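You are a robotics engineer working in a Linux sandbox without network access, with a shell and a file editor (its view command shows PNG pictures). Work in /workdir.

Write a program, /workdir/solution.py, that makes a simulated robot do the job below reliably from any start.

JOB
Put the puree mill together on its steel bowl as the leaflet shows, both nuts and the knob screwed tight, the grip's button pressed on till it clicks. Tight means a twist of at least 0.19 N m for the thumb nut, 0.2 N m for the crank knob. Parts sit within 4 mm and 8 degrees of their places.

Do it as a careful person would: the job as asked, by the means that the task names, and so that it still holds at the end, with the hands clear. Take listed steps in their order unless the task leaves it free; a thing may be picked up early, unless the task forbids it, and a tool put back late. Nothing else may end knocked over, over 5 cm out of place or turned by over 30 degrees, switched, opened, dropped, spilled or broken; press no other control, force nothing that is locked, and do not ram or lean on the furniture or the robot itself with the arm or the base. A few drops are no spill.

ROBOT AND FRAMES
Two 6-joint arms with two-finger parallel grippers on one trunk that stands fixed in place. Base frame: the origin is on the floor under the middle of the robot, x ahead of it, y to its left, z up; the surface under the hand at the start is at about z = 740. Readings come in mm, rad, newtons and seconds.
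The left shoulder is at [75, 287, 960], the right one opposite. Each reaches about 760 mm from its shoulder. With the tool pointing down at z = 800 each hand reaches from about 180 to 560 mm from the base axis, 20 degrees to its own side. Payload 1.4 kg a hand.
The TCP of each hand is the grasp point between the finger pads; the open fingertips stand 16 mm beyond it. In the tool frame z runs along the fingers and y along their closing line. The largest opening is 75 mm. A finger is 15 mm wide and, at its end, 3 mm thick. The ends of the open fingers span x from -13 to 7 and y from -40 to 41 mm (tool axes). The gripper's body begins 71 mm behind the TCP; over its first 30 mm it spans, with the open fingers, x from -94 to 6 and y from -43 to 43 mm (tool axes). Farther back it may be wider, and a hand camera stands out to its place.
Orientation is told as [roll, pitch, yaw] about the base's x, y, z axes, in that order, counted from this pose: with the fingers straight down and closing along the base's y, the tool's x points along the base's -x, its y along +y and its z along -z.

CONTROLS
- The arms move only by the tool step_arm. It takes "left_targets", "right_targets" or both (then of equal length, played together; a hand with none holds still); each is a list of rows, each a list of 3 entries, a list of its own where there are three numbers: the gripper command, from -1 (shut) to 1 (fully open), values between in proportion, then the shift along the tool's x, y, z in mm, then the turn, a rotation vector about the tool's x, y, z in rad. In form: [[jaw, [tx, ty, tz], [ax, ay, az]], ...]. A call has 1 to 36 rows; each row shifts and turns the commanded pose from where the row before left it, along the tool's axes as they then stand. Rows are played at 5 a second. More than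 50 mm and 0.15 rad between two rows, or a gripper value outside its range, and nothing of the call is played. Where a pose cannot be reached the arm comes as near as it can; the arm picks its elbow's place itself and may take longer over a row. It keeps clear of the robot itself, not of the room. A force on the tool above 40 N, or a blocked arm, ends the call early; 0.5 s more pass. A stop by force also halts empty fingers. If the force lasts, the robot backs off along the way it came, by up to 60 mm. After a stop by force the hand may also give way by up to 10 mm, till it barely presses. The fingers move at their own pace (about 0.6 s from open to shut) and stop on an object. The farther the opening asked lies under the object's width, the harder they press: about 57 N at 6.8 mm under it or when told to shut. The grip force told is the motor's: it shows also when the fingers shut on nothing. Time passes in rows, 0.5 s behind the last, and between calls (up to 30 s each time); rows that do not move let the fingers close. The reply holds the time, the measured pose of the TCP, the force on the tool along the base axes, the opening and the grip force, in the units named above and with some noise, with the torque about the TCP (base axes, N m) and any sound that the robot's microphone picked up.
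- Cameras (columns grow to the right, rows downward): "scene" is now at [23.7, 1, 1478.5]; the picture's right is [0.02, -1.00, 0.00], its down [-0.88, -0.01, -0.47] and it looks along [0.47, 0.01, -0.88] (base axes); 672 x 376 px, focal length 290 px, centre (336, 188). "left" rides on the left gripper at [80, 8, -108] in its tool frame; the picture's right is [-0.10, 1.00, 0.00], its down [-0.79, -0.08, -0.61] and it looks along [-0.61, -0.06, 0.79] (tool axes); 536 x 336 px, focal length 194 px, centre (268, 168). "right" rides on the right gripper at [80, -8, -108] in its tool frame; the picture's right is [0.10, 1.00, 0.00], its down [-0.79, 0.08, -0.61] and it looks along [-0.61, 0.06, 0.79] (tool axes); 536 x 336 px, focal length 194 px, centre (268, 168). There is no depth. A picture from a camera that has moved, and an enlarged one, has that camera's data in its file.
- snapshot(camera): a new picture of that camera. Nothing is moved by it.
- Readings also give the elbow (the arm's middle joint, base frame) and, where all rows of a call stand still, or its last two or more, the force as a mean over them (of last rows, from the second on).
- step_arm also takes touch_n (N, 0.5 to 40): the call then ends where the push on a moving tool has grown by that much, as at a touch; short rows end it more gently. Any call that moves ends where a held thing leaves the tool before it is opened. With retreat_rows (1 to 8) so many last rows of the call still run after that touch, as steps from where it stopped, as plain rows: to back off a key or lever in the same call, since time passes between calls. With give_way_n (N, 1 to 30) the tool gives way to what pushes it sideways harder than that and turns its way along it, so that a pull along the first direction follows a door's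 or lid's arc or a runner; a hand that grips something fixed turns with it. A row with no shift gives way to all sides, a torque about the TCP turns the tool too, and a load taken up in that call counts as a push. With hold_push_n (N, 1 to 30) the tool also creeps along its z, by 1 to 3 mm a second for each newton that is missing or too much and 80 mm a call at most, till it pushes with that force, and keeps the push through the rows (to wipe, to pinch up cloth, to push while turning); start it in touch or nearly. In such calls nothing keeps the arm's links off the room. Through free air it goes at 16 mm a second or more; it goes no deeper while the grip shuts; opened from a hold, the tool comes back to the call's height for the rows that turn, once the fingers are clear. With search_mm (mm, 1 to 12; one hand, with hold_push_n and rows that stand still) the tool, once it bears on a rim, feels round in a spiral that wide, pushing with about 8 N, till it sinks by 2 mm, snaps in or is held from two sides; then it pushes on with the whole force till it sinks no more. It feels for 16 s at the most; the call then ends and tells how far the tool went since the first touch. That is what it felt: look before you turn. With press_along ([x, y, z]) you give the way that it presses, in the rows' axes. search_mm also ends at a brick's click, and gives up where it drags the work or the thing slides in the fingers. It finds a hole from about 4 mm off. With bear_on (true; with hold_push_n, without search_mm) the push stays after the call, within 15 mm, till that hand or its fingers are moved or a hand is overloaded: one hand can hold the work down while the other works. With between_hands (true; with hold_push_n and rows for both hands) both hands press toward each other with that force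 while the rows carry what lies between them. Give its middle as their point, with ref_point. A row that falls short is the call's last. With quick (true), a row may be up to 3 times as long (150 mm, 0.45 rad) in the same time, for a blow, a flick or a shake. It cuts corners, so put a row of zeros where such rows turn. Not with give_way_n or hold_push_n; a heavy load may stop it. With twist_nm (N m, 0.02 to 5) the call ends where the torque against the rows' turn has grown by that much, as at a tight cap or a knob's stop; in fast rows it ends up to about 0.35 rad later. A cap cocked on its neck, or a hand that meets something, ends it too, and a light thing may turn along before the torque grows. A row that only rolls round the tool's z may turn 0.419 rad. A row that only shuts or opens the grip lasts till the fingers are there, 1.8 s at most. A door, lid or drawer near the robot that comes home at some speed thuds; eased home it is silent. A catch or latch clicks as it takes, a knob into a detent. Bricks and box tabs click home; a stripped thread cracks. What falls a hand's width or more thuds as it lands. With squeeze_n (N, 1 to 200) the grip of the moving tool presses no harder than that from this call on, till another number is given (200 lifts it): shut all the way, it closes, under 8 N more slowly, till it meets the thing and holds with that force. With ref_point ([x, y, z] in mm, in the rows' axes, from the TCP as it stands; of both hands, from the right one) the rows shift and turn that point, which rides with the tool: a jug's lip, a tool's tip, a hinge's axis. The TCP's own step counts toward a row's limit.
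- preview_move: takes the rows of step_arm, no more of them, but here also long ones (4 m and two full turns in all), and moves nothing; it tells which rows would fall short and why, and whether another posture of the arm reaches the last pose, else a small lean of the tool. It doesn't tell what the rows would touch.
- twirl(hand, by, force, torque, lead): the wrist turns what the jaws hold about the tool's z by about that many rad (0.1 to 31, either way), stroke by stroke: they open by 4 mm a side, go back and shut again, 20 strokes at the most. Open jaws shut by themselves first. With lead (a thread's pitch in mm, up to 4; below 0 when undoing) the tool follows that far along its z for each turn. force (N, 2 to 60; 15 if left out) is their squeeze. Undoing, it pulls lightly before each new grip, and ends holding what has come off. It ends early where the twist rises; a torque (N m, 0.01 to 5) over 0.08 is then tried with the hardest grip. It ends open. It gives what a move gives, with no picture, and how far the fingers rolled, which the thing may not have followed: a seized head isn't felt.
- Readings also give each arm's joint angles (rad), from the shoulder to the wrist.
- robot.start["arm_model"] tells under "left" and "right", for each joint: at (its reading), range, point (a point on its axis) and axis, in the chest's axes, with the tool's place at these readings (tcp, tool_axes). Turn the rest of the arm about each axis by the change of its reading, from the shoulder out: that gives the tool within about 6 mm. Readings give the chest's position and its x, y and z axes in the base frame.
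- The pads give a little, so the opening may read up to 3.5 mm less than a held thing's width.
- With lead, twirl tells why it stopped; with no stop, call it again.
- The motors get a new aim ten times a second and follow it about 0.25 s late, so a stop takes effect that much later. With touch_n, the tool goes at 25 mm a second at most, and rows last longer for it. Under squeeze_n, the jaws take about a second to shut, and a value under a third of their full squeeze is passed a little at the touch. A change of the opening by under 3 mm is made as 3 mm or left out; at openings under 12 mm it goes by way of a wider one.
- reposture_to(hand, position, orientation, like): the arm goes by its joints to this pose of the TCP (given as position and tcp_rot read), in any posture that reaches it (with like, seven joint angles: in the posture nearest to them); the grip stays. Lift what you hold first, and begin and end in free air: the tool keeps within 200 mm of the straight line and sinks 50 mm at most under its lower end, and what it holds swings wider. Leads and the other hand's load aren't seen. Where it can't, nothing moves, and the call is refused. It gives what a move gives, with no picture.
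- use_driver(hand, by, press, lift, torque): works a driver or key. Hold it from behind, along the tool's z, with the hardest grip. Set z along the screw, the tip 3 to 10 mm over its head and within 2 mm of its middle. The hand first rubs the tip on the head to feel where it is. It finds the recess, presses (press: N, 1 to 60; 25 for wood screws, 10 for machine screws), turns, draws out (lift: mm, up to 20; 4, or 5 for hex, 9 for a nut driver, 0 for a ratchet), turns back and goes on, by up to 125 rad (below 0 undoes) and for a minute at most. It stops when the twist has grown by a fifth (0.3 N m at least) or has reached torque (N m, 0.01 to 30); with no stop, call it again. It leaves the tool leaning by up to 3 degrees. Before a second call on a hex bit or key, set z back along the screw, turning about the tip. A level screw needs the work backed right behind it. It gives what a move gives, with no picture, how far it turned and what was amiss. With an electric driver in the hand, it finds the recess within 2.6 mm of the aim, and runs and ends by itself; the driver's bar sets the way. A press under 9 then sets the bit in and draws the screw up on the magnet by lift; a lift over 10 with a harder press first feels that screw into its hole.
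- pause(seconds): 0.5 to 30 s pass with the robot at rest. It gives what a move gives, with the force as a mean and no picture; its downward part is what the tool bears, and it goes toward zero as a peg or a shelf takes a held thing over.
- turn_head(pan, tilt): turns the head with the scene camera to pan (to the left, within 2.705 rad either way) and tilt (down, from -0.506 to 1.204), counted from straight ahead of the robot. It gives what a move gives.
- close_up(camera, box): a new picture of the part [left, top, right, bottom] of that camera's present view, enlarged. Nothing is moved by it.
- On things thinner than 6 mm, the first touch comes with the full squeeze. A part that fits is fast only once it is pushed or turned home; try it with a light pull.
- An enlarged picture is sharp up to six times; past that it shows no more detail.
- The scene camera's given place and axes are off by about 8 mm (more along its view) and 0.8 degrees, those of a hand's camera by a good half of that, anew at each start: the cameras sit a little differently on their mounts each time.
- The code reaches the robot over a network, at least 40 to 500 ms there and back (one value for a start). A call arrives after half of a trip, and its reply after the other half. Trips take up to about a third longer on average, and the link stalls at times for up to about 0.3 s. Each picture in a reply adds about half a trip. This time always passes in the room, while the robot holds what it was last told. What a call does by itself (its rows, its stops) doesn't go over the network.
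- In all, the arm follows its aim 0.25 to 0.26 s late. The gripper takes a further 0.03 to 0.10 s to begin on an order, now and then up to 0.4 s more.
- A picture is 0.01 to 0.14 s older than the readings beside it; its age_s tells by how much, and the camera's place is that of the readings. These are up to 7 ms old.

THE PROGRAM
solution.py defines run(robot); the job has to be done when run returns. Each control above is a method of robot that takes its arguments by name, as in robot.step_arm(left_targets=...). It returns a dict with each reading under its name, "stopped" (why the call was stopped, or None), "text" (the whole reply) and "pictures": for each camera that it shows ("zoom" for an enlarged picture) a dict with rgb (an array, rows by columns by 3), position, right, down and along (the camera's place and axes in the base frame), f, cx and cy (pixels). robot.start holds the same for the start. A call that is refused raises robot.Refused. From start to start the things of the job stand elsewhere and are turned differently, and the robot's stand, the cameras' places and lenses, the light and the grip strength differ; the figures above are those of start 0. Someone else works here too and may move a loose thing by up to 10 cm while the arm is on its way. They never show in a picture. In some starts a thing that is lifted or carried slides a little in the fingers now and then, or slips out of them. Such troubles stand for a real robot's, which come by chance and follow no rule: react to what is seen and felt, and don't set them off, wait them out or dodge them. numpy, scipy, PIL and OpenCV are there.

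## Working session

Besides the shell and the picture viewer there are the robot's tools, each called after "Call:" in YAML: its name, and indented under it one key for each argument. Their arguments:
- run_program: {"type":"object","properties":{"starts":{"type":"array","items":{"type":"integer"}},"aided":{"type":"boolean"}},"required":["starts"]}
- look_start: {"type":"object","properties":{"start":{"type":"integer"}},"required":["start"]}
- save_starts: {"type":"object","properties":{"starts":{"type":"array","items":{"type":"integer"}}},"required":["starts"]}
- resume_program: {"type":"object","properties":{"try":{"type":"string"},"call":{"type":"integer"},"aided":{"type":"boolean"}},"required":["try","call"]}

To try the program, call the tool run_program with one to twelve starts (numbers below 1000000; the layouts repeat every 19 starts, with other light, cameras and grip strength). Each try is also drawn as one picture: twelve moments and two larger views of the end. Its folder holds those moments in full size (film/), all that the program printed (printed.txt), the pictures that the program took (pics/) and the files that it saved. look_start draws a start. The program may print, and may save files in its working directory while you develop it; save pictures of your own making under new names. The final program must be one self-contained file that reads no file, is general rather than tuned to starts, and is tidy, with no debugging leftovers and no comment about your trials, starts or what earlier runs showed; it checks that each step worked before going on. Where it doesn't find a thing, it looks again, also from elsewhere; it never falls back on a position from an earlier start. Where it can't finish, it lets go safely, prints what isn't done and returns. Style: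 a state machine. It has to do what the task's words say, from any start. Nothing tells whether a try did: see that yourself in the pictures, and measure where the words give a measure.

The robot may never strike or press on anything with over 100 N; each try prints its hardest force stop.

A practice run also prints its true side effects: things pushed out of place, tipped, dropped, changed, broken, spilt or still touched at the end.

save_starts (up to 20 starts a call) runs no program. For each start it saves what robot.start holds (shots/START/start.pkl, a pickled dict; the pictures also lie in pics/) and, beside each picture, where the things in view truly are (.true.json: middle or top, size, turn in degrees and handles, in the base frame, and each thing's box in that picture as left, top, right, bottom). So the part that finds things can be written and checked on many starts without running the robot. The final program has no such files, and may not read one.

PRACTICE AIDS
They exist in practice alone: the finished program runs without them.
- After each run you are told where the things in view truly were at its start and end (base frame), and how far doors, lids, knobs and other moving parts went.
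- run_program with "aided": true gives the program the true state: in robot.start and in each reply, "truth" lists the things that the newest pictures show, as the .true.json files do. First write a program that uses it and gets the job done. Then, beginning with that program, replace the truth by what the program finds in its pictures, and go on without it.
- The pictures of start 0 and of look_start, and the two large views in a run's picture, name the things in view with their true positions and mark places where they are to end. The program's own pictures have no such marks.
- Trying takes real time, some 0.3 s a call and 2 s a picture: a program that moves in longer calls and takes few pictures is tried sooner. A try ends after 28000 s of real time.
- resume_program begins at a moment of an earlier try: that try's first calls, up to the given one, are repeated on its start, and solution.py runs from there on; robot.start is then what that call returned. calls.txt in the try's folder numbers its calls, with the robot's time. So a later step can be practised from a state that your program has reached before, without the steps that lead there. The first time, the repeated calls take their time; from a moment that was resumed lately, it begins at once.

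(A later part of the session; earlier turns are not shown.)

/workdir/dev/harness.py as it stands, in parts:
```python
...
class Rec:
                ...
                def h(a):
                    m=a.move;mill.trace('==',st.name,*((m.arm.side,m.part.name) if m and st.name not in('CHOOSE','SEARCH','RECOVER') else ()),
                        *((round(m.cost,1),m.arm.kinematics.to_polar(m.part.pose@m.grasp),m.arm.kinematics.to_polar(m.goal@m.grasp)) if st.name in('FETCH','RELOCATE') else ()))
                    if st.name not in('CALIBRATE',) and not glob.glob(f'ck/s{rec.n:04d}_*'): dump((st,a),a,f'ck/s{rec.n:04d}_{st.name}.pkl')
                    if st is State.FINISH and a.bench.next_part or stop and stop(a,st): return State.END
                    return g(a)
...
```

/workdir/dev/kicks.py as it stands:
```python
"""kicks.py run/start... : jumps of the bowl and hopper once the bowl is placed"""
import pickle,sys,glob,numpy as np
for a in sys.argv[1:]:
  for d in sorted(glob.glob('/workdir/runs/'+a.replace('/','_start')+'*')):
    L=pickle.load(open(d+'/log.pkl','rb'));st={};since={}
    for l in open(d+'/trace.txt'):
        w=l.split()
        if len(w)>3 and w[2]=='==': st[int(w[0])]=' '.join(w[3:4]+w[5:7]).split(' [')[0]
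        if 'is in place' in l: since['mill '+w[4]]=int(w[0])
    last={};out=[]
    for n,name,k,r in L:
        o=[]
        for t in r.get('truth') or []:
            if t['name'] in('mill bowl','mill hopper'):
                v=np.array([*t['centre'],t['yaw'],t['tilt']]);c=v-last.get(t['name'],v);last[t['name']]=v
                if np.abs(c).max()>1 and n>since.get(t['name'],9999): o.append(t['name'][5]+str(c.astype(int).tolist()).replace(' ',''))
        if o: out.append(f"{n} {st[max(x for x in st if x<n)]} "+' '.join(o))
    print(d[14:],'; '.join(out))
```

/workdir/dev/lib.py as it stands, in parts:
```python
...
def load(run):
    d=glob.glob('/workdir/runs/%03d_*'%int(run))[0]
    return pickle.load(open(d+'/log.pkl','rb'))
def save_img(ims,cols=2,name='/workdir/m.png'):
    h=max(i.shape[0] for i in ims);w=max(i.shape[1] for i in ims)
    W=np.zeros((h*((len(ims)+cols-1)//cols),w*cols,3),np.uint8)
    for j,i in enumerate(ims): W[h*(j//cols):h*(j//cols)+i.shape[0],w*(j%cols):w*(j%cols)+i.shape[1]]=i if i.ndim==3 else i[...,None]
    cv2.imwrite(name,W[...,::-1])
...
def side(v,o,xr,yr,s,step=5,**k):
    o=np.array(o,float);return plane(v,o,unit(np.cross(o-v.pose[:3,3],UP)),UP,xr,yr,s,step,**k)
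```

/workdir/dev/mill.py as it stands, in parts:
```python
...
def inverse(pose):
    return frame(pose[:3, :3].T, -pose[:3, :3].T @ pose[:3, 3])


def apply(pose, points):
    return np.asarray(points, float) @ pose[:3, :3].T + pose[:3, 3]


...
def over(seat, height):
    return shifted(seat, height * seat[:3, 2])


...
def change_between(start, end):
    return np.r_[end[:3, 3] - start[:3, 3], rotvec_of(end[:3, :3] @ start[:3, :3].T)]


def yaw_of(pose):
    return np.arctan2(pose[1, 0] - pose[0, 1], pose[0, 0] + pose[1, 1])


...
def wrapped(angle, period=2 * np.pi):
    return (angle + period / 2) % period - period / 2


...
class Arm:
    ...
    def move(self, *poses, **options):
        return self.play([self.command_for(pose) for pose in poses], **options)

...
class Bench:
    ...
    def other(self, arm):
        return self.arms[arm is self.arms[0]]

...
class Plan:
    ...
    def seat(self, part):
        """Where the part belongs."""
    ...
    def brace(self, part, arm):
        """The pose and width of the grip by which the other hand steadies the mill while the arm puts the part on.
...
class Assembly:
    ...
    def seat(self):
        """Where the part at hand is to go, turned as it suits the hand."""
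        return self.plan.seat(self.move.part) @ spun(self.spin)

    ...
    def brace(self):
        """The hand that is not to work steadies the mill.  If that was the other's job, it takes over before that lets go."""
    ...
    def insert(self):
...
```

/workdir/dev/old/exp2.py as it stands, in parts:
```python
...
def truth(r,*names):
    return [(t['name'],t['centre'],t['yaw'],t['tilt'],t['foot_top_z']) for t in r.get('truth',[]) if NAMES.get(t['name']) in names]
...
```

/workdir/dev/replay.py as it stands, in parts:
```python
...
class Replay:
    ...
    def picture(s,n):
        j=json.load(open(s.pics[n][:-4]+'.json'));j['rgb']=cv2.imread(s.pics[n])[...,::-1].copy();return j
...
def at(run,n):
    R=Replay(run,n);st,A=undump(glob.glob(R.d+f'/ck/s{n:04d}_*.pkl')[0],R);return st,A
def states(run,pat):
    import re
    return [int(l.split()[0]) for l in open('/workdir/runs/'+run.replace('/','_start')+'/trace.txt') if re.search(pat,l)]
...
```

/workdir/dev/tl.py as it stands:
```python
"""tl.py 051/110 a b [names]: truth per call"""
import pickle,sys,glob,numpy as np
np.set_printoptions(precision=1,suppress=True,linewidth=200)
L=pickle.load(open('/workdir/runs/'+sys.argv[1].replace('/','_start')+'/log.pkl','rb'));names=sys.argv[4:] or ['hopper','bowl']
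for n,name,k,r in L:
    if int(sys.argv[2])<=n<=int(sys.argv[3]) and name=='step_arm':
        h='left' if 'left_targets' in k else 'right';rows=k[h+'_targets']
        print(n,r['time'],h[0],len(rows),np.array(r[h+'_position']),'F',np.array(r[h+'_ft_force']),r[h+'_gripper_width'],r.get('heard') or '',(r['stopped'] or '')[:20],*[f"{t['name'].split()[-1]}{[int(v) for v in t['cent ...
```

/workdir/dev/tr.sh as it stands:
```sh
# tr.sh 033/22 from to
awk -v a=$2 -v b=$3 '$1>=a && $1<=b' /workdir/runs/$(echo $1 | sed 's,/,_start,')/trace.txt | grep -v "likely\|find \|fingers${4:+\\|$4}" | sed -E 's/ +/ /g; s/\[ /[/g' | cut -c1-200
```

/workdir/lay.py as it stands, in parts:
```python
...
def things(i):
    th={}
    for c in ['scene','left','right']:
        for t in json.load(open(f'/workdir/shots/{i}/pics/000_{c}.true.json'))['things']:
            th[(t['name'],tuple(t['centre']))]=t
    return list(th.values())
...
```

```bash
cd /workdir; python3 dev/kicks.py 052/ | cut -c1-900; sh dev/tr.sh 052/112 425 446 "look\|grips" | cut -c1-170; echo; sh dev/tr.sh 052/112 690 800 "look\|grips\|raised" | cut -c1-160 | head -70
```

```text
052_start101 212 BRACE disc b[-3,3,0,0,0] h[-3,1,4,0,-2]; 226 ALIGN disc h[0,-2,0,0,2]; 229 ALIGN disc h[0,0,-4,0,0]; 276 BRACE spring b[0,-3,0,0,0] h[0,-2,3,0,-1]; 317 BRACE collar h[-1,1,6,1,-1]; 333 ALIGN collar h[0,-1,-4,0,1]; 355 BRACE bar h[0,-2,4,0,-1]; 369 ALIGN bar h[-1,2,-2,0,3]; 576 BRACE right nut b[-2,1,0,0,0] h[-1,1,4,0,-1]; 580 FETCH right nut h[0,1,-2,0,0]; 675 BRACE crank h[0,-1,3,0,-1]; 713 BRACE knob b[-3,0,0,0,0] h[-2,1,3,0,-1]; 714 BRACE knob h[1,1,-2,0,1]; 730 ALIGN knob h[-1,-1,2,0,1]; 923 BRACE grip b[-1,-2,0,0,0] h[0,-2,4,0,-1]; 927 FETCH grip 2.6 b[0,-2,0,0,0] h[0,0,-2,0,1]; 982 LAND button h[-1,-1,-3,0,-2]; 996 EXPERIMENT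 h[0,0,3,0,2]; 997 EXPERIMENT h[0,-1,-3,0,-2]; 1003 EXPERIMENT b[0,-2,0,0,0] h[0,0,3,1,3]; 1004 EXPERIMENT h[0,0,-2,0,-2]; 1017 EXPERIMENT h[0,1,3,1,2]; 1018 EXPERIMENT h[0,-1,-2,0,-1]; 1024 EXPERIMENT h[-1,0,2,1,2]; 1025 EXPERIMENT h[0,-1,-2,-
052_start110 206 BRACE disc h[0,1,4,0,-1]; 233 ALIGN disc h[-1,-3,-2,0,0]; 236 ALIGN disc h[-1,-2,-1,-1,3]; 250 CHECK disc h[2,2,-2,1,-3]; 286 BRACE spring b[-2,-4,0,0,0] h[-1,-2,4,0,-2]; 301 ALIGN spring h[0,1,-3,0,2]; 328 BRACE collar h[-2,1,4,0,-1]; 360 BRACE bar h[-1,-1,4,0,0]; 493 BRACE right nut h[0,1,2,0,-1]; 494 BRACE right nut h[0,0,-2,1,-1]; 509 ALIGN right nut b[0,2,0,0,0]; 600 BRACE crank h[0,-2,4,0,-2]; 634 BRACE knob b[-2,1,0,0,0] h[-2,1,3,0,-1]; 635 BRACE knob h[1,1,-2,1,0]; 840 BRACE grip b[-2,-3,0,0,0] h[-1,-2,3,-1,0]; 902 LAND button h[1,-1,-3,0,-2]; 916 EXPERIMENT h[0,-1,3,-1,3]; 917 EXPERIMENT h[0,0,-3,0,-3]; 923 EXPERIMENT b[0,-2,0,0,0] h[-1,-1,3,0,2]; 924 EXPERIMENT h[0,0,-3,-1,-2]; 930 EXPERIMENT h[0,-1,3,-1,3]; 931 EXPERIMENT h[0,0,-3,0,-3]; 938 EXPERIMENT h[-1,-1,3,0,2]; 939 EXPERIMENT h[1,0,-3,0,-2]; 945 EXPERIMENT h[-1,-2,3,0,2]; 946 EXPERIMENT h[0,1,-3,-1,-2];
052_start112 183 BRACE disc b[0,3,0,-1,0] h[1,3,5,0,-2]; 197 ALIGN disc h[-1,-4,3,1,1]; 200 ALIGN disc h[0,0,-8,0,0]; 249 BRACE spring b[-2,-3,0,0,0] h[-2,-2,4,-1,-2]; 266 ALIGN spring h[0,1,-2,0,1]; 269 ALIGN spring h[-1,3,2,0,2]; 300 BRACE collar b[0,3,0,0,0] h[0,2,3,1,-2]; 315 ALIGN collar h[-3,-3,-3,0,1]; 340 BRACE bar b[-2,-1,0,0,0] h[-2,-2,4,0,-2]; 357 ALIGN bar h[0,2,-2,0,1]
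052_start117 213 BRACE disc b[-2,2,0,0,0] h[-3,2,5,0,-2]; 228 RECOVER h[2,-1,0,0,2]; 229 RECOVER h[-1,1,-8,0,-3]; 265 ALIGN disc h[0,-1,2,1,1]; 371 BRACE bar b[0,-2,0,1,0] h[0,-2,4,0,-1]; 385 ALIGN bar h[-1,2,-1,1,3]; 388 ALIGN bar h[-1,0,-2,-1,-1]; 568 BRACE right nut h[-1,1,3,0,-2]; 572 FETCH right nut h[-1,1,-2,0,0]; 674 BRACE crank h[0,-1,3,0,-2]; 709 BRACE knob h[-2,1,5,0,-1]; 713 FETCH knob 4.3 h[-1,1,-2,0,0]; 1087 SCREW knob h[0,0,2,1,1]; 1167 BRACE grip b[0,-2,0,0,0] h[2,-1,2,1,-1]; 1171 FETCH grip 2.6 h[-2,1,-2,1,1]; 1233 LAND button h[-1,-2,-3,0,-2]; 1247 EXPERIMENT h[1,0,2,2,2]; 1248 EXPERIMENT h[0,-1,-2,0,-2]; 1254 EXPERIMENT h[0,1,2,3,2]; 1255 EXPERIMENT h[0,-1,-1,0,-2]; 1261 EXPERIMENT h[0,0,2,2,2]; 1262 EXPERIMENT h[0,-1,-2,0,-2]; 1268 EXPERIMENT h[0,0,2,3,1]; 1269 EXPERIMENT h[0,-1,-2,0,-1]; 1275 EXPERIMENT h[1,1,2,3,2]; 1276 EXPERIMENT h[0,-1,-2,-1,-2]
426 1029 down 12.9 19.4
427 1029 stuck 19.9
430 1038 stuck 18.0
431 1040 == ALIGN left bar
434 1046 measure hopper True [(0.86, 438)] [0.09 0.15 0.03 -0.07 0.06 0.03] [320.53 7.82 803.18] 76.5 T[321.0, 9.0] z[798.0, 892.0] yaw-106.0 tilt3
434 1046 raised 6.1 [0.28 2.67 3.68]
435 1046 hold bar True [(0.83, 364)] [-0.07 -0.24 -0.25 -1.09 0.37 0.05] [332.42 49.41 913.36] -103.3 T[332.0, 49.0] z[907.0, 925.0] yaw-103.0 tilt3
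435 1046 == INSERT left bar
437 1052 settle [-0.63 -1.36 -2.06 -0. 0.01 -0. ]
439 1057 settle [-0.2 -0.26 -0.25 -0. 0. 0. ]
442 1064 settle [2.72 5.85 7.08 0.01 -0.01 0.01]
444 1070 ## Setback: something blocks the left hand.
444 1070 == RECOVER

690 1610 hold bar True [(0.81, 431)] [-0.02 0.19 -1.32 0.16 0.14 0.08] [331.97 55.53 918.71] -102.1 T[332.0, 56.0] z[915.0, 929.0] yaw-102.0 tilt2
690 1610 == INSERT left bar
692 1617 settle [-0.08 0.34 1.07 -0. -0. 0. ]
695 1623 settle [-0.41 1.25 1.56 -0.01 0.01 -0. ]
697 1628 settle [-0.93 -0.02 -0.33 -0. 0.01 -0. ]
698 1632 down 14.3 26.0
699 1632 stuck 26.6
702 1641 stuck 26.5
705 1650 stuck 26.0
708 1662 down 7.2 10.3
709 1666 down -1.7 8.7
710 1666 stuck 8.8
711 1669 == ALIGN left bar
714 1674 measure hopper True [(0.85, 495)] [-0. -0.41 -0.49 -0.07 -0.27 0.05] [320.91 7.69 803.01] 77.0 T[322.0, 10.0] z[798.0, 893.0] yaw-105.0 tilt3
715 1674 hold bar True [(0.8, 358)] [-0.08 -0.02 4.43 -7.68 1.78 -0.14] [332.8 53.19 919.79] -103.1 T[333.0, 54.0] z[903.0, 944.0] yaw-103.0 tilt10
715 1674 == INSERT left bar
717 1681 settle [-0.25 -0.38 -0.52 -0.01 -0. 0. ]
720 1688 settle [3.13 4.34 1.97 0.01 0. 0.01]
722 1692 settle [2.05 3.64 -0.32 0.02 -0.01 0.01]
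724 1698 settle [1.17 3.19 0.38 0.01 -0. 0.01]
725 1701 down 14.4 26.0
726 1701 stuck 26.4
729 1711 stuck 27.4
732 1720 stuck 28.3
735 1728 stuck 27.7
736 1731 == ALIGN left bar
739 1736 measure hopper True [(0.87, 521)] [0.19 0.38 0.33 -0.01 0.11 -0.37] [321.11 8.07 803.34] 76.6 T[322.0, 10.0] z[798.0, 893.0] yaw-106.0 tilt3
740 1736 hold bar True [(0.82, 383)] [0.14 0.09 4.33 -7.31 1.91 0.19] [329.75 46.19 920.32] -103.6 T[330.0, 47.0] z[900.0, 947.0] yaw-103.0 tilt12
740 1736 == INSERT left bar
742 1743 settle [-1.17 -1.47 -0.26 -0.01 0.01 -0. ]
744 1748 settle [-0.8 -1.24 0.58 -0.01 0. 0. ]
747 1754 settle [0.01 0.72 1.85 -0. 0. -0. ]
749 1759 settle [-0.1 -0.23 0.35 0. 0. -0. ]
750 1763 down 14.8 26.2
751 1763 stuck 26.4
754 1772 stuck 26.8
757 1781 stuck 25.9
760 1794 down 5.5 10.2
761 1794 stuck 10.4
762 1796 == ALIGN left bar
765 1802 measure hopper True [(0.87, 461)] [0.08 0.03 0.15 -0.02 -0.05 0.02] [321.18 8.1 803.49] 76.7 T[322.0, 10.0] z[798.0, 893.0] yaw-105.0 tilt3
766 1802 hold bar True [(0.85, 367)] [-0.08 0.11 4.71 -8.72 1.88 -0.18] [333.16 53.79 919.8 ] -103.5 T[333.0, 54.0] z[900.0, 945.0] yaw-103.0 tilt11
766 1802 == INSERT left bar
768 1809 settle [-1.11 -1.58 -0.4 -0.01 0.01 -0. ]
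770 1814 settle [0.59 -0.15 -0.54 -0. 0. 0. ]
773 1820 settle [1.94 2.71 4.03 0. -0.01 0.01]
775 1825 settle [2.15 2.41 2.08 0. -0.01 0. ]
777 1830 settle [1.74 2.23 2.25 0.01 -0.01 0. ]
778 1834 down 16.4 22.9
779 1834 stuck 22.5
782 1843 stuck 20.9
785 1855 down 5.5 17.2
786 1855 stuck 17.3
789 1868 down 0.6 9.5
790 1868 stuck 9.7
792 1873 ## Setback: the bar does not go on.
792 1873 == RECOVER
797 1887 ## Setback: the bar does not come down to the table.
797 1887 == RECOVER
```

```bash
cd /workdir; sh dev/tr.sh 052/112 325 427 "look\|grips\|==" | cut -c1-150; python3 dev/tl.py 052/112 362 376 bar paddle hopper collar | cut -c1-220; cat dev/fitview.py | head -30
```

```text
325 781 down 27.4 30.6
326 784 down 18.6 18.8
327 788 down 6.8 8.3
328 791 down -3 0.0
333 796 measure hopper True [(0.65, 825)] [0.11 0.49 -0.49 0.33 0.04 0.11] [324.98 12.2 803.85] 74.9 T[324.0, 9.0] z[798.0, 893.0] yaw-105.0 tilt3
333 796 raised 7.3 [0.44 3.77 3.93]
334 796 measure collar True [(0.82, 219)] [-1.46 -0.69 0.44 -0.09 -0.15 -0.01] [323.86 9.44 863.39] -20.2 T[324.0, 9.0] z[862.0, 870.0] yaw-112.0 tilt
334 796 check collar [-1.46 -0.69 0.44] 0.2 -0.0
334 796 ## The collar is in place.
339 812 settle [-1.09 -0.24 -0.73 -0.01 0. -0.01]
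347 829 measure bar True [(0.9, 468)] [0.02 0.16 -0. -0. 0. -0.01] [424.46 525.5 740. ] 30.3 T[421.0, 525.0] z[740.0, 746.0] yaw31.0 tilt0
350 838 settle [0.74 -1.05 -0.28 -0. -0. 0. ]
356 853 measure hopper True [(0.82, 505)] [-3.88 -5.53 2.65 2.52 -0.02 0.95] [321.1 6.67 805.4 ] 75.8 T[321.0, 6.0] z[803.0, 891.0] yaw-106.0 tilt1
356 853 raised 4.8 [5.96 4.6 6.2 ]
359 857 measure hopper True [(0.85, 488)] [-0.58 0.68 -2.48 -2.51 0.62 0.52] [320.52 7.35 802.92] 76.3 T[321.0, 8.0] z[798.0, 892.0] yaw-106.0 tilt2
359 857 raised 5.3 [0.5 2.12 3.71]
360 857 hold bar True [(0.84, 440)] [-0.04 -0.47 0.07 0.03 0.04 0.34] [334.11 57.49 923.98] -104.3 T[334.0, 57.0] z[921.0, 933.0] yaw-104.0 tilt1
362 864 settle [-0.3 0.4 -0.08 0. 0. -0.01]
365 870 settle [-0.17 -0.35 1.87 -0.01 0. -0. ]
367 876 settle [-0.46 -0.04 0.13 -0. 0. -0. ]
368 880 down 14.6 22.8
369 880 stuck 22.6
372 889 stuck 22.9
375 898 stuck 22.3
378 906 stuck 22.1
382 914 measure hopper True [(0.85, 474)] [-0.01 0.44 0.38 -0.21 0.03 0.11] [320.51 7.8 803.3 ] 76.4 T[321.0, 9.0] z[798.0, 892.0] yaw-106.0 tilt2
382 914 raised 6.0 [0.64 2.52 4.07]
383 914 hold bar True [(0.83, 425)] [0. 0.1 2.72 -4.74 1.08 -0.1 ] [333.09 50.3 918.54] -103.5 T[333.0, 50.0] z[906.0, 936.0] yaw-103.0 tilt7
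385 921 settle [-1.07 -0.75 -0.51 -0. 0. 0. ]
388 927 settle [-0.16 0.6 3.33 -0.01 0. 0. ]
390 932 settle [0.28 0.05 2.15 -0. -0. -0. ]
391 936 down 16.7 27.0
392 936 stuck 26.8
395 945 stuck 27.2
398 954 stuck 25.2
401 966 down 3.9 8.7
402 966 stuck 8.7
406 975 measure hopper True [(0.86, 448)] [-0.08 -0.13 -0.15 -0.18 -0.24 0.04] [320.44 7.67 803.15] 76.5 T[321.0, 9.0] z[798.0, 891.0] yaw-105.0 tilt3
406 975 raised 5.9 [0.35 2.7 3.61]
407 975 hold bar True [(0.84, 363)] [-0.1 -0.36 3.06 -7.46 1.9 -0.03] [332.93 50.33 917.21] -103.5 T[333.0, 50.0] z[901.0, 939.0] yaw-103.0 tilt9
409 982 settle [-1.54 -1.2 -2.53 -0.01 0. -0. ]
411 987 settle [0.61 -1.23 -0.49 -0. 0. -0. ]
414 993 settle [0.38 2.83 4.06 0. 0. 0.01]
416 998 settle [0.26 1.5 1.75 0. -0. 0. ]
418 1003 settle [0.6 0.5 1.06 0. -0. -0. ]
419 1007 down 15.4 26.9
420 1007 stuck 27.3
423 1016 stuck 27.4
426 1029 down 12.9 19.4
427 1029 stuck 19.9
363 866.0 l 3 [331.3  52.9 936.5] F [-2.4  1.5 -1.8] 24.8   hopper[321, 8, 845] y-106 t2 paddle[322, 9, 857] y-17 t2 collar[322, 9, 865] y-113 t2 bar[322, 12, 923] y-104 t2 rest[238, 171, 747] y-82 t0
364 870.5 l 19 [331.2  50.6 914. ] F [ 0.4 -0.2  0.1] 24.8   hopper[321, 8, 845] y-106 t2 paddle[322, 9, 857] y-17 t2 collar[322, 10, 865] y-113 t2 bar[322, 10, 904] y-103 t9 rest[238, 171, 747] y-82 t0
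366 875.5 l 18 [331.   51.  911.8] F [-1.  -0.1  0.1] 24.8   hopper[321, 8, 845] y-106 t2 paddle[322, 9, 857] y-17 t2 collar[322, 10, 865] y-113 t2 bar[322, 10, 901] y-103 t8 rest[238, 171, 747] y-82 t0
368 879.5 l 13 [330.2  52.1 908.1] F [-1.5  1.3  2.4] 24.8   hopper[321, 8, 845] y-106 t2 paddle[322, 9, 857] y-17 t2 collar[322, 10, 865] y-113 t2 bar[321, 12, 898] y-103 t8 rest[238, 171, 747] y-82 t0
370 881.6 l 4 [330.5  51.8 913. ] F [-2.2  1.1 -1.1] 24.8   hopper[321, 8, 845] y-106 t2 paddle[322, 9, 857] y-17 t2 collar[322, 10, 865] y-113 t2 bar[322, 11, 902] y-103 t7 rest[238, 171, 747] y-82 t0
371 888.6 l 31 [330.5  51.  908.3] F [ 0.1 -0.7  2.7] 24.8   hopper[321, 8, 845] y-106 t2 paddle[322, 9, 857] y-17 t2 collar[322, 10, 865] y-113 t2 bar[321, 10, 898] y-103 t8 rest[238, 171, 747] y-82 t0
373 890.5 l 3 [331.4  52.1 912.2] F [-1.2 -0.9 -3.7] 24.8   hopper[321, 8, 845] y-106 t2 paddle[322, 9, 857] y-17 t2 collar[322, 10, 865] y-113 t2 bar[321, 10, 901] y-103 t7 rest[238, 171, 747] y-82 t0
374 897.6 l 31 [330.8  51.6 907.8] F [0.5 0.6 0.5] 24.8   hopper[321, 8, 845] y-106 t2 paddle[322, 9, 857] y-16 t2 collar[322, 10, 865] y-113 t2 bar[321, 11, 897] y-103 t7 rest[238, 171, 747] y-82 t0
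376 899.5 l 3 [331.4  52.3 911.4] F [-2.  0. -2.] 24.8   hopper[321, 8, 845] y-106 t2 paddle[322, 9, 857] y-16 t2 collar[322, 10, 865] y-113 t2 bar[322, 11, 900] y-103 t7 rest[238, 171, 747] y-82 t0
"""fitview.py rundir-prefix name... : overlays of saved fits"""
from harness import *
d=glob.glob('/workdir/runs/'+sys.argv[1].replace('/','_start'))[0];ims=[]
for n in sys.argv[2:]:
    for p in sorted(glob.glob(d+f'/ck/f*{n}*.pkl')):
        f=max(undump(p),key=lambda x:x.score)
        for v in f.views: ims.append(overlay(v,[(s,f.pose@pl) for s,pl in f.shapes],f.others,size=(400,300),label=os.path.basename(p)[1:-4]+' %.2f'%f.score,margin=int(os.environ.get('M',25))))
save_img(ims,min(len(ims),4))
```

```bash
cd /workdir/dev; cat > pic.py <<'E'
"""pic.py 052/112 call... : the pictures of these calls side by side"""
from replay import *
R=Replay(sys.argv[1],1);ims=[]
for n in map(int,sys.argv[2:]):
    n=min(R.pics,key=lambda k:abs(k-n));im=cv2.resize(R.picture(n)['rgb'],(int(os.environ.get('W',536)),int(os.environ.get('W',536))*336//536),interpolation=cv2.INTER_AREA);cv2.putText(im,str(n),(5,15),0,.5,(255,255,0));ims.append(im)
save_img(ims,min(len(ims),3))
E
grep -n "def save_img" -A6 lib.py | head -9; python3 pic.py 052/112 360 365 383; python3 - <<'E'
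import pickle,numpy as np
for s,n in((112,364),(110,384),(101,380),(117,395)):
    L=pickle.load(open(f'/workdir/runs/052_start{s}/log.pkl','rb'));r=[x for x in L if x[0]<=n and x[1]=='step_arm'][-1][3]
    print(s,[(r[h+'_position'],r[h+'_tcp_rot'],r[h+'_gripper_width']) for h in('left','right')])
E
```

```text
13:def save_img(ims,cols=2,name='/workdir/m.png'):
14-    h=max(i.shape[0] for i in ims);w=max(i.shape[1] for i in ims)
15-    W=np.zeros((h*((len(ims)+cols-1)//cols),w*cols,3),np.uint8)
16-    for j,i in enumerate(ims): W[h*(j//cols):h*(j//cols)+i.shape[0],w*(j%cols):w*(j%cols)+i.shape[1]]=i if i.ndim==3 else i[...,None]
17-    cv2.imwrite(name,W[...,::-1])
18-I4=np.eye(4)
19-def bright(rgb,gain=1.25,gamma=.75): return np.clip(255*(rgb/255.*gain)**gamma,0,255).astype(np.uint8)
112 [([331.2, 50.6, 914.0], [-0.073, -0.227, -1.751], 24.8), ([296.1, -86.0, 864.1], [0.08, -0.866, 1.211], 29.5)]
110 [([326.1, -34.7, 943.2], [-0.021, -0.316, -1.41], 25.0), ([345.9, -170.2, 872.3], [-0.035, -0.944, 1.69], 29.6)]
101 [([321.1, -3.8, 888.6], [-0.011, -0.291, -1.202], 24.9), ([362.6, -121.5, 870.3], [-0.014, -0.927, 1.863], 29.4)]
117 [([336.3, -8.5, 913.9], [0.006, -0.263, -1.346], 24.8), ([365.6, -128.3, 866.2], [0.025, -0.913, 1.803], 29.5)]
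```

View /workdir/m.png

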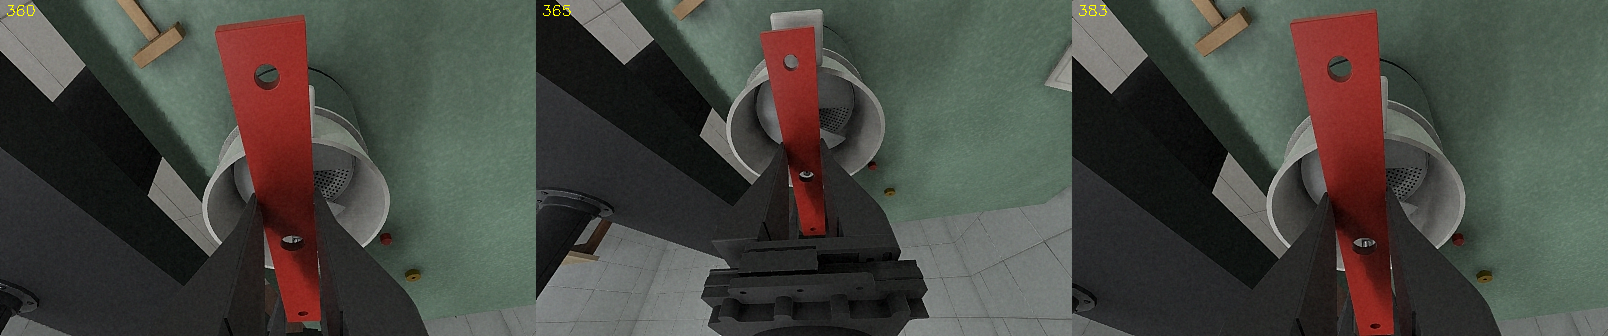

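```bash
cd /workdir/dev; cat > /tmp/b.py <<'E'
import sys;sys.path.insert(0,'/workdir/dev')
from replay import *
for run in('052/112','052/110','052/101','052/117','051/110','051/112','051/113'):
    for n in states(run,'== INSERT .* bar')[:2]:
        st,A=at(run,n);arm=A.move.arm;h=A.bench.other(arm);hop=A.bench.things['hopper'];o=[]
        for ht in(50,26,0):
            P=over(A.plan.seat(A.move.part),ht);e=apply(inverse(h.pose)@P,[(100*SIDES[h.side],0,3)])[0];o.append(np.round(e,1))
        lug=apply(inverse(h.pose)@hop.pose,[(90*SIDES[h.side],0,62)])[0]
        br,_=A.plan.brace(A.move.part,arm)
        print(run,n,h.side,'end in tool',*o,'lug',np.round(lug,1),'rel rot',np.round(inverse(hop.pose)[:3,:3]@change_between(br,h.pose)[3:]/DEG,1))
E
python3 /tmp/b.py; for r in 052_start110 052_start101 052_start117 051_start110 051_start112 051_start113; do awk '/ == /{s=$4" "$6} s=="INSERT bar" && /down|stuck/{printf "%s %s %s; ",$3,$4,$5} END{print ""}' ../runs/$r/trace.txt; done
```

```text
052/112 360 right end in tool [-45.   -5.3 -36.1] [-25.8  -5.4 -21.8] [-4.9 -5.5 -6.2] lug [-5.3 -5.   6. ] rel rot [ 0.2  0.8 -3. ]
052/112 383 right end in tool [-45.7  -5.4 -35.9] [-26.4  -5.5 -21.6] [-5.5 -5.5 -6.2] lug [-5.8 -5.   6. ] rel rot [ 0.2  0.5 -3. ]
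052/110 380 right end in tool [-45.1  -0.3 -36. ] [-25.7  -0.3 -21.8] [-4.7 -0.3 -6.5] lug [-5.  -0.3  5.7] rel rot [ 0.   0.2 -0.1]
052/101 372 right end in tool [-45.2  -2.1 -34.8] [-25.8  -2.2 -20.8] [-4.7 -2.3 -5.6] lug [-4.8 -2.1  6.6] rel rot [ 0.2 -0.2 -1.3]
052/117 391 right end in tool [-47.1   0.1 -34.9] [-27.6   0.2 -20.9] [-6.4  0.2 -5.8] lug [-6.6  0.2  6.4] rel rot [-0.1 -0.4  0.1]
051/110 397 right end in tool [-46.8   0.5 -37.2] [-27.3   0.3 -23.2] [-6.2  0.1 -8. ] lug [-6.3  0.1  4.2] rel rot [ 0.5 -0.2  0.1]
051/110 425 right end in tool [-46.4   0.7 -36. ] [-26.9   0.4 -22. ] [-5.8  0.1 -6.9] lug [-5.9  0.1  5.3] rel rot [ 0.7 -0.4  0. ]
051/112 333 right end in tool [-45.1  -1.2 -36.4] [-25.7  -1.4 -22.3] [-4.7 -1.8 -7. ] lug [-4.9 -1.6  5.2] rel rot [ 0.7  0.  -1.3]
051/113 329 right end in tool [-49.   -0.1 -34.7] [-29.1  -0.  -21.4] [-7.4  0.  -7. ] lug [-7.1 -0.   5.2] rel rot [-0.1 -2.4  0.2]
down 14.8 16.0; down 4.0 4.9; down -3 -1.3; 
down 14.0 16.2; down 4.2 7.5; down -3 0.0; 
down 15.3 16.2; down 4.2 7.7; down -3 0.8; 
down 16.3 17.5; down 5.5 9.9; stuck 10.4 ; stuck 10.7 ; stuck 10.9 ; stuck 10.7 ; down 13.5 14.8; down 2.8 11.0; stuck 11.2 ; stuck 11.4 ; stuck 10.8 ; down -3 -0.9; 
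down 14.0 13.9; down 1.9 3.9; down -3 2.8; stuck 3.0 ; stuck 4.0 ; stuck 2.6 ; stuck 1.7 ; 
down 14.1 18.0; stuck 18.1 ; down -0.2 1.4; down -3 0.1; 
```

```bash
cd /workdir/dev; cat > /tmp/b.py <<'E'
import sys;sys.path.insert(0,'/workdir/dev')
from replay import *
for run in('052/112','052/110','052/101','052/117','051/110','051/113'):
    o=[];seen=set()
    for n in states(run,'== INSERT'):
        st,A=at(run,n);arm=A.move.arm;h=A.bench.other(arm);hop=A.bench.things['hopper'];p=A.move.part
        if not h.brace or p.name in seen: continue
        seen.add(p.name);br,_=A.plan.brace(p,arm);T=A.robot.truth['hopper'][0]
        lug=apply(inverse(h.pose)@br,[(0,0,10)])[0]
        o.append('%s %.1f/%.1f/%.1f'%(p.name[:3]+h.side[0],wrapped(yaw_of(hop.pose)-T['yaw']*DEG,np.pi)/DEG,-change_between(br,h.pose)[5]/DEG,lug[1]))
    print(run,*o,sep='  ')
E
python3 /tmp/b.py
```

```text
052/112  disl -0.8/0.1/0.5  padl -0.6/0.4/0.1  sprr -0.0/0.5/-0.5  coll -0.2/0.0/-0.1  barr 2.3/3.0/-5.0
052/110  disl -0.3/-0.7/3.5  padl 0.4/-0.2/0.0  sprr 0.7/-0.1/-0.3  coll 0.3/-0.4/0.6  barr 0.8/0.1/-0.3  lefr 1.2/0.5/-0.7  rigl -2.2/-1.5/3.5  crar 0.6/-0.5/-0.6  knol -0.2/-0.9/0.3  grir 0.7/0.2/0.1  butr 0.4/-0.1/0.1
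052/101  disl 1.2/-0.3/1.3  padl 1.2/-0.4/1.2  sprr 1.4/0.4/-0.1  coll 0.9/0.1/0.4  barr 2.0/1.3/-2.2  lefr 1.2/0.4/-1.0  rigl -1.1/-1.0/2.7  crar -0.4/-0.7/-1.0  knol -0.1/-0.9/0.8  grir 0.4/0.7/-1.9  butr 0.0/0.3/-1.3
052/117  disl -0.6/0.1/0.1  padl -0.7/-0.1/0.2  sprl -1.1/-0.5/0.6  coll -0.2/-0.5/0.6  barr -0.2/-0.1/0.2  lefr -0.1/-0.0/-0.1  rigl -2.4/-1.3/4.3  crar -0.3/0.2/-1.6  knol -0.4/0.4/0.7  grir -0.7/-0.2/-2.4  butr -0.7/-0.2/-2.3
051/110  disl 0.5/-0.3/-0.2  padl -0.3/-0.5/-0.3  sprr -0.1/-0.5/0.2  coll 0.4/-0.0/-1.3  barr 0.4/-0.1/0.0  lefr 0.4/-0.6/0.1  rigl 1.4/1.3/-2.7  crar 0.6/-0.6/0.3  knol -0.7/-1.0/1.2
051/113  disl -0.4/-0.4/-0.2  padl -0.1/-0.1/-0.5  sprr 2.6/2.9/-5.1  colr 0.3/0.1/-0.3  barr -0.1/-0.3/-0.0  lefr -1.1/-1.1/0.8  rigl 0.1/0.7/-0.2  crar 1.5/-0.2/-1.6  knol 2.0/1.1/-1.3  grir 0.4/-1.0/0.8  butr -0.6/-0.6/0.9
```

```bash
cd /workdir; python3 dev/tl.py 052/112 792 802 "cross bar" | cut -c1-200; sh dev/tr.sh 052/112 444 480 "look\|grips" | cut -c1-150 | head -8; echo; sh dev/tr.sh 052/117 190 230 "look\|grips" | cut -c1-170; echo; sh dev/tr.sh 052/110 186 252 "look\|grips\|settle" | cut -c1-170; python3 dev/kicks.py 052/ | tr ';' '\n' | grep -E "EXPER|LAND" | grep -E "[][,]-?([4-9]|[1-9][0-9]+)[],]"
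```

```text
792 1872.6 l 5 [338.7  86.5 928.5] F [ 3.3 -2.9  1.2] 24.8   bar[329, 48, 915] y-103 t11
793 1881.2 l 36 [482.2 321.6 772.9] F [-1.7 -0.3 -0.9] 24.8   bar[510, 324, 758] y0 t7
794 1882.8 l 4 [481.8 321.9 772.5] F [1.3 0.1 0. ] 24.8   bar[509, 324, 758] y0 t7
796 1885.1 l 5 [484.2 324.1 768.1] F [ 0.7 -0.4  2.4] 24.8   bar[511, 325, 753] y0 t6
797 1886.7 l 4 [484.8 325.8 781.1] F [ 1.3 -0.2 -1.4] 24.8   bar[512, 327, 765] y0 t6
798 1891.0 l 18 [486.3 327.1 779.6] F [ 2.2  0.2 -1. ] 24.8   bar[513, 329, 765] y0 t6
800 1893.7 l 6 [487.1 327.4 768.8] F [2.4 0.5 3.3] 24.8   bar[515, 329, 754] y0 t7
801 1895.2 l 4 [484.4 327.7 780.6] F [-1.4 -0.9 -1.1] 24.8   bar[512, 329, 765] y0 t6
802 1899.6 l 18 [485.5 327.6 778.7] F [ 0.7 -0.1 -0.6] 24.8   bar[513, 330, 764] y1 t6
444 1070 ## Setback: something blocks the left hand.
444 1070 == RECOVER
459 1091 == SEARCH
459 1091 == CHOOSE
459 1091 == BRACE left bar
459 1091 == FETCH left bar 3.4 [424.83 0.07 757.9 -0.07 0. -0.21 0. ] [373.24 -0.76 885.62 -1.04 -0.01 -0.25 -0. ]
464 1104 measure bar True [(0.89, 469)] [-0.71 -2.59 -0. -0. 0. 0.12] [514.29 327.41 740. ] 0.1 T[512.0, 328.0] z[740.0, 746.0] yaw0.0 tilt0
466 1110 settle [0.66 0.87 0.2 -0. -0. -0. ]

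190 481 settle [0.16 0.83 0.17 0. -0. 0. ]
191 486 short 6.437457202134624
191 486 == HAND_OVER left hopper
196 500 settle [0.99 -0.15 1.49 -0. -0. 0. ]
201 506 measure hopper True [(0.65, 1098)] [-2.17 -1.66 5.36 1.26 0.6 -0.29] [352.07 -42.45 808.11] 102.2 T[346.0, -42.0] z[806.0, 893.0] yaw102.0 tilt1
201 506 raised 8.8 [7.41 7.68 8.55]
204 510 measure hopper True [(0.65, 1059)] [0.39 0.76 -0.92 -1.9 -1.19 0.36] [352.46 -41.68 807.19] 102.5 T[345.0, -40.0] z[802.0, 896.0] yaw103.0 tilt3
204 510 raised 10.3 [4.07 7.63 6.76]
207 514 measure hopper True [(0.67, 1062)] [0.62 -0.36 -4.21 0.21 0.05 0.37] [353.08 -42.05 802.99] 102.9 T[346.0, -41.0] z[798.0, 892.0] yaw103.0 tilt3
207 514 raised 5.9 [0.11 3.42 2.55]
207 514 ## The hopper is in place.
207 514 == CHOOSE
207 514 == BRACE right disc
212 529 settle [-1.01 0.15 -1.76 -0. 0. -0. ]
215 534 == FETCH right disc 4.1 [567.03 0.08 769.06 0.07 -0. -0.42 -0. ] [388.98 0.72 835.29 1.08 -0.01 -0.38 -0. ]
219 542 measure disc True [(0.64, 382)] [-0.16 0.09 0. -0. -0. -0. ] [628.89 -251.66 740. ] -6.0 T[623.0, -251.0] z[740.0, 775.0] yaw-93.0 tilt0
221 549 settle [0.08 0.47 -0.16 0. -0. -0. ]
223 552 == ALIGN right disc
227 563 measure hopper False [(0.29, 508), (0.26, 479)] [0. 0. 0. 0. 0. 0.] [353.08 -42.05 802.75] 102.9 T[343.0, -40.0] z[807.0, 893.0] yaw104.0 tilt1
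227 563 ## Setback: the hopper is not seen where it was.
227 563 == RECOVER

193 406 measure hopper True [(0.67, 1194)] [0.45 0.02 5.49 1.92 -0.36 0.12] [337.74 -78.1 808.24] 94.7 T[342.0, -77.0] z[807.0, 893.0] yaw94.0 tilt0
193 406 raised 8.3 [8.15 8.81 7.67]
196 409 measure hopper True [(0.65, 1197)] [-0.89 0.68 -4.31 -2.31 0.9 -0.06] [336.85 -77.43 803.92] 94.6 T[341.0, -75.0] z[798.0, 892.0] yaw94.0 tilt3
196 409 raised 6.6 [1.26 3.24 4.6 ]
196 409 ## The hopper is in place.
196 409 == CHOOSE
196 409 == BRACE right disc
208 437 == FETCH right disc 3.9 [483.01 0.16 769.06 -0.06 0. -0.42 -0. ] [353.96 0.67 836.22 0.98 0.01 -0.38 0. ]
212 446 measure disc False [(0.02, 387), (0.08, 379)] [0. 0. 0. 0. 0. 0.] [540.8 -222.09 740. ] 6.0 T[562.0, -137.0] z[740.0, 775.0] yaw176.0 tilt0
212 446 ## Setback: the disc is not seen where it was.
212 446 == RECOVER
220 452 == SEARCH
220 452 == CHOOSE
220 452 == BRACE right disc
220 452 == FETCH right disc 2.7 [520.91 0.31 769.06 0.53 -0. -0.42 -0. ] [352.36 0.67 834.75 0.99 0. -0.45 0. ]
225 465 measure disc True [(0.67, 388)] [-0.12 0.01 0. 0. -0. -0. ] [558.25 -136.73 740. ] 3.0 T[562.0, -137.0] z[740.0, 775.0] yaw176.0 tilt0
229 474 == ALIGN right disc
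232 480 measure hopper True [(0.72, 630)] [-0.92 1.71 4.71 -2.99 0.94 0.44] [335.93 -75.71 807.46] 95.1 T[341.0, -74.0] z[804.0, 895.0] yaw95.0 tilt2
232 480 raised 6.4 [8.54 8.84 6.08]
235 483 measure hopper True [(0.4, 574), (0.39, 565)] [-0.87 -1.17 -1.9 0.7 0.72 -0.92] [335.06 -76.88 805.56] 94.2 T[340.0, -77.0] z[801.0, 894.0] yaw95.0 tilt2
235 483 raised 5.4 [5.78 7.71 3.42]
238 487 measure hopper True [(0.4, 527), (0.39, 529)] [0.69 -0.12 -1.87 1.75 -1.69 -0.51] [335.75 -77. 803.7 ] 93.7 T[339.0, -79.0] z[796.0, 898.0] yaw94.0 tilt5
238 487 raised 5.4 [2.04 3.76 3.63]
239 487 hold disc True [(0.59, 314)] [0.44 -0.14 -2.6 -0.4 -0.03 -0.04] [336.58 -79.74 886.52] 49.5 T[341.0, -80.0] z[885.0, 924.0] yaw-137.0 tilt1
239 487 == INSERT right disc
244 503 short 12.56176929952096
244 503 == RELEASE right disc
247 507 == CHECK right disc
249 507 measure hopper True [(0.49, 833), (0.75, 814)] [0.14 0.43 1.38 2.97 -1.88 1.19] [335.89 -76.57 805.08] 94.9 T[339.0, -79.0] z[796.0, 898.0] yaw94.0 tilt5
249 507 raised 10.0 [0.18 2.73 7.43]
252 511 measure hopper True [(0.52, 633)] [0.4 -1.06 -2.46 -0.33 1.22 -0.33] [336.29 -77.63 802.62] 94.5 T[341.0, -77.0] z[798.0, 891.0] yaw95.0 tilt2
252 511 raised 7.3 [-2.02 1.7 3.53]
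 947 EXPERIMENT b[-5,-3,0,2,0] h[-4,-4,0,8,0]
 980 EXPERIMENT b[0,-2,0,0,0] h[-1,-1,4,1,3]
 1008 EXPERIMENT b[0,-2,0,0,0] h[-1,0,4,0,4]
 1029 EXPERIMENT h[-1,-1,4,0,3]
 1085 EXPERIMENT h[0,-1,4,0,3]
```

```bash
cd /workdir; for f in runs/05[12]*/trace.txt; do awk -v f=$f '/ == /{s=$4" "$6} s ~ /ALIGN (disc|paddle|spring|collar)/ && /measure/{x=$0; sub(/^[^[]*\[/,"",x); sub(/\].*/,"",x); gsub(/ /,"",x); printf "%s:%s%s ", substr(s,7,3),substr($4,1,1),x} END{print ""}' $f; done | cut -c1-420; for f in runs/05[12]*/trace.txt; do awk -v f=$f '/ == /{s=$4" "$6$7; sub(/[0-9.]+$/,"",s)} s ~ /SCREW/ && /stroke/{n[s]++; if($5=="True")t[s]++} END{printf "%s ",substr(f,6,12); for(k in n) printf "%s %d/%d; ",k,n[k],t[k]; print ""}' $f; done; sh dev/tr.sh 052/117 1020 1155 "look\|grips\|settle\|measure\|raised" | cut -c1-90 | awk '{printf "%s | ", $1" "$3" "$4" "$5" "$6" "$7}' | cut -c1-3000
```

```text
dis:h(0.72,502) dis:h(0.53,937) pad:h(0.69,718) pad:h(0.66,728) pad:d(0.65,176) spr:h(0.49,717),(0.69,745) spr:h(0.42,610),(0.42,610) spr:p(0.37,383),(0.33,432) col:h(0.69,857) col:p(0.37,554),(0.36,555) 
dis:h(0.7,764) dis:h(0.73,645) dis:h(0.62,1038) pad:h(0.65,685) pad:d(0.78,169) spr:h(0.43,541),(0.74,612) spr:p(0.61,398) col:h(0.63,897) col:h(0.64,787) col:p(0.58,595) 
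dis:h(0.74,548) dis:h(0.75,516) dis:h(0.62,873) pad:h(0.85,309) pad:d(0.76,68) spr:h(0.52,675) spr:p(0.39,321),(0.4,320) col:h(0.67,851) col:p(0.61,635) 
dis:h(0.43,622),(0.74,673) dis:h(0.77,653) dis:h(0.76,581) pad:h(0.85,361) pad:d(0.79,67) spr:h(0.51,667) spr:p(0.5,328) col:h(0.67,859) col:h(0.73,823) col:p(0.55,446) 
dis:h(0.72,630) dis:h(0.4,574),(0.39,565) dis:h(0.4,527),(0.39,529) pad:h(0.64,738) pad:d(0.64,177) spr:h(0.58,664) spr:h(0.81,574) spr:p(0.51,310) col:h(0.62,835) col:p(0.5,414) 
dis:h(0.63,707) dis:h(0.41,661),(0.7,748) dis:h(0.74,628) pad:h(0.64,686) pad:d(0.75,175) spr:h(0.49,576),(0.76,617) spr:h(0.44,571),(0.45,570) spr:h(0.36,626),(0.41,640) spr:h(0.49,588),(0.48,587) spr:p(0.27,339),(0.32,357) col:h(0.42,837),(0.58,878) col:h(0.35,767),(0.61,754) col:p(0.59,335) 
dis:h(0.29,508),(0.26,479) dis:h(0.7,463) dis:h(0.72,462) pad:h(0.79,270) pad:d(0.72,48) spr:h(0.66,808) spr:p(0.56,464) col:h(0.66,813) col:p(0.46,383),(0.45,418) 
051_start102 
051_start110 SCREW knob 53/5; SCREW rightnut 12/2; SCREW leftnut 21/2; 
051_start112 
051_start113 SCREW knob 28/3; SCREW rightnut 29/2; SCREW leftnut 12/2; 
052_start101 SCREW knob 32/3; SCREW rightnut 12/2; SCREW leftnut 31/2; 
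052_start110 SCREW knob 33/2; SCREW rightnut 12/2; SCREW leftnut 12/2; 
052_start112 
052_start117 SCREW knob 83/6; SCREW rightnut 12/2; SCREW leftnut 27/2; 
1022 stroke 59 False -1.84 0.1 | 1026 stroke 60 False -1.84 0.09 | 1030 nut [-0.34 -0.06 0.22] [0.88 | 1032 stroke 61 False -1.84 0.1 | 1036 stroke 62 False -1.84 0.08 | 1040 stroke 63 False -1.84 0.13 | 1044 nut [-0.26 -0.18 0. ] | 1046 stroke 64 False -1.85 0.11 | 1050 stroke 65 False -1.84 0.1 | 1054 stroke 66 False -1.84 0.0 | 1058 nut [-0.31 0.01 -0.15] [0.81 | 1060 stroke 67 False -1.84 0.07 | 1064 stroke 68 False -1.83 0.08 | 1068 stroke 69 False -1.84 0.1 | 1072 nut [-0.23 -0.04 -0.36] [0.82 | 1074 stroke 70 False -1.84 0.01 | 1078 stroke 71 False -1.84 0.1 | 1082 stroke 72 False -1.84 0.1 | 1089 nut [-0.17 -0.25 -0.54] [-0.66 | 1091 stroke 73 False -1.84 0.1 | 1095 stroke 74 False -1.84 0.08 | 1099 stroke 75 False -1.84 0.1 | 1103 nut [-0.24 -0.23 -0.74] [0.02 | 1105 stroke 76 False -1.84 0.2 | 1113 nut [0.57 0.19 -0.99] [0.46 | 1115 tighten -1.6 0.16 0.09 [0.46 | 1116 tighten -1.85 0.19 0.09 [0.09 | 1117 tighten -2.1 0.15 0.09 [-0.2 | 1117 stroke 78 True -1.83 0.15 | 1121 nut [0.02 -0.28 -0.94] [-1.28 | 1123 tighten -1.6 0.21 0.09 [-0.71 | 1124 tighten -1.7 0.16 0.09 [-0.61 | 1125 tighten -1.95 0.18 0.09 [-0.65 | 1125 stroke 79 True -1.82 0.18 | 1129 nut [-0.29 -0.17 -1.06] [0.17 | 1131 tighten -1.6 0.27 0.09 [0.32 | 1132 tighten -1.7 0.27 0.09 [0.02 | 1133 tighten -1.8 0.24 0.09 [-0.06 | 1134 tighten -1.9 0.23 0.09 [0.69 | 1134 stroke 80 True -1.82 0.23 | 1138 nut [-0.02 -0.11 -0.9 ] | 1140 tighten -1.6 0.31 0.09 [0.36 | 1141 tighten -1.7 0.29 0.09 [-0.14 | 1142 tighten -1.8 0.32 0.09 [-0.24 | 1143 tighten -1.9 0.29 0.09 [-0.44 | 1143 stroke 81 True -1.81 0.29 | 1147 nut [-0.11 -0.36 -1.02] [-0.23 | 1149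 tighten -1.6 0.38 0.09 [0.36 | 1150 tighten -1.7 0.4 0.09 [0.96 | 1151 tighten -1.8 0.44 0.09 [-0.32 | 1151 stroke 82 True -1.75 0.44 | 1153 ## The knob is tightened | 
```

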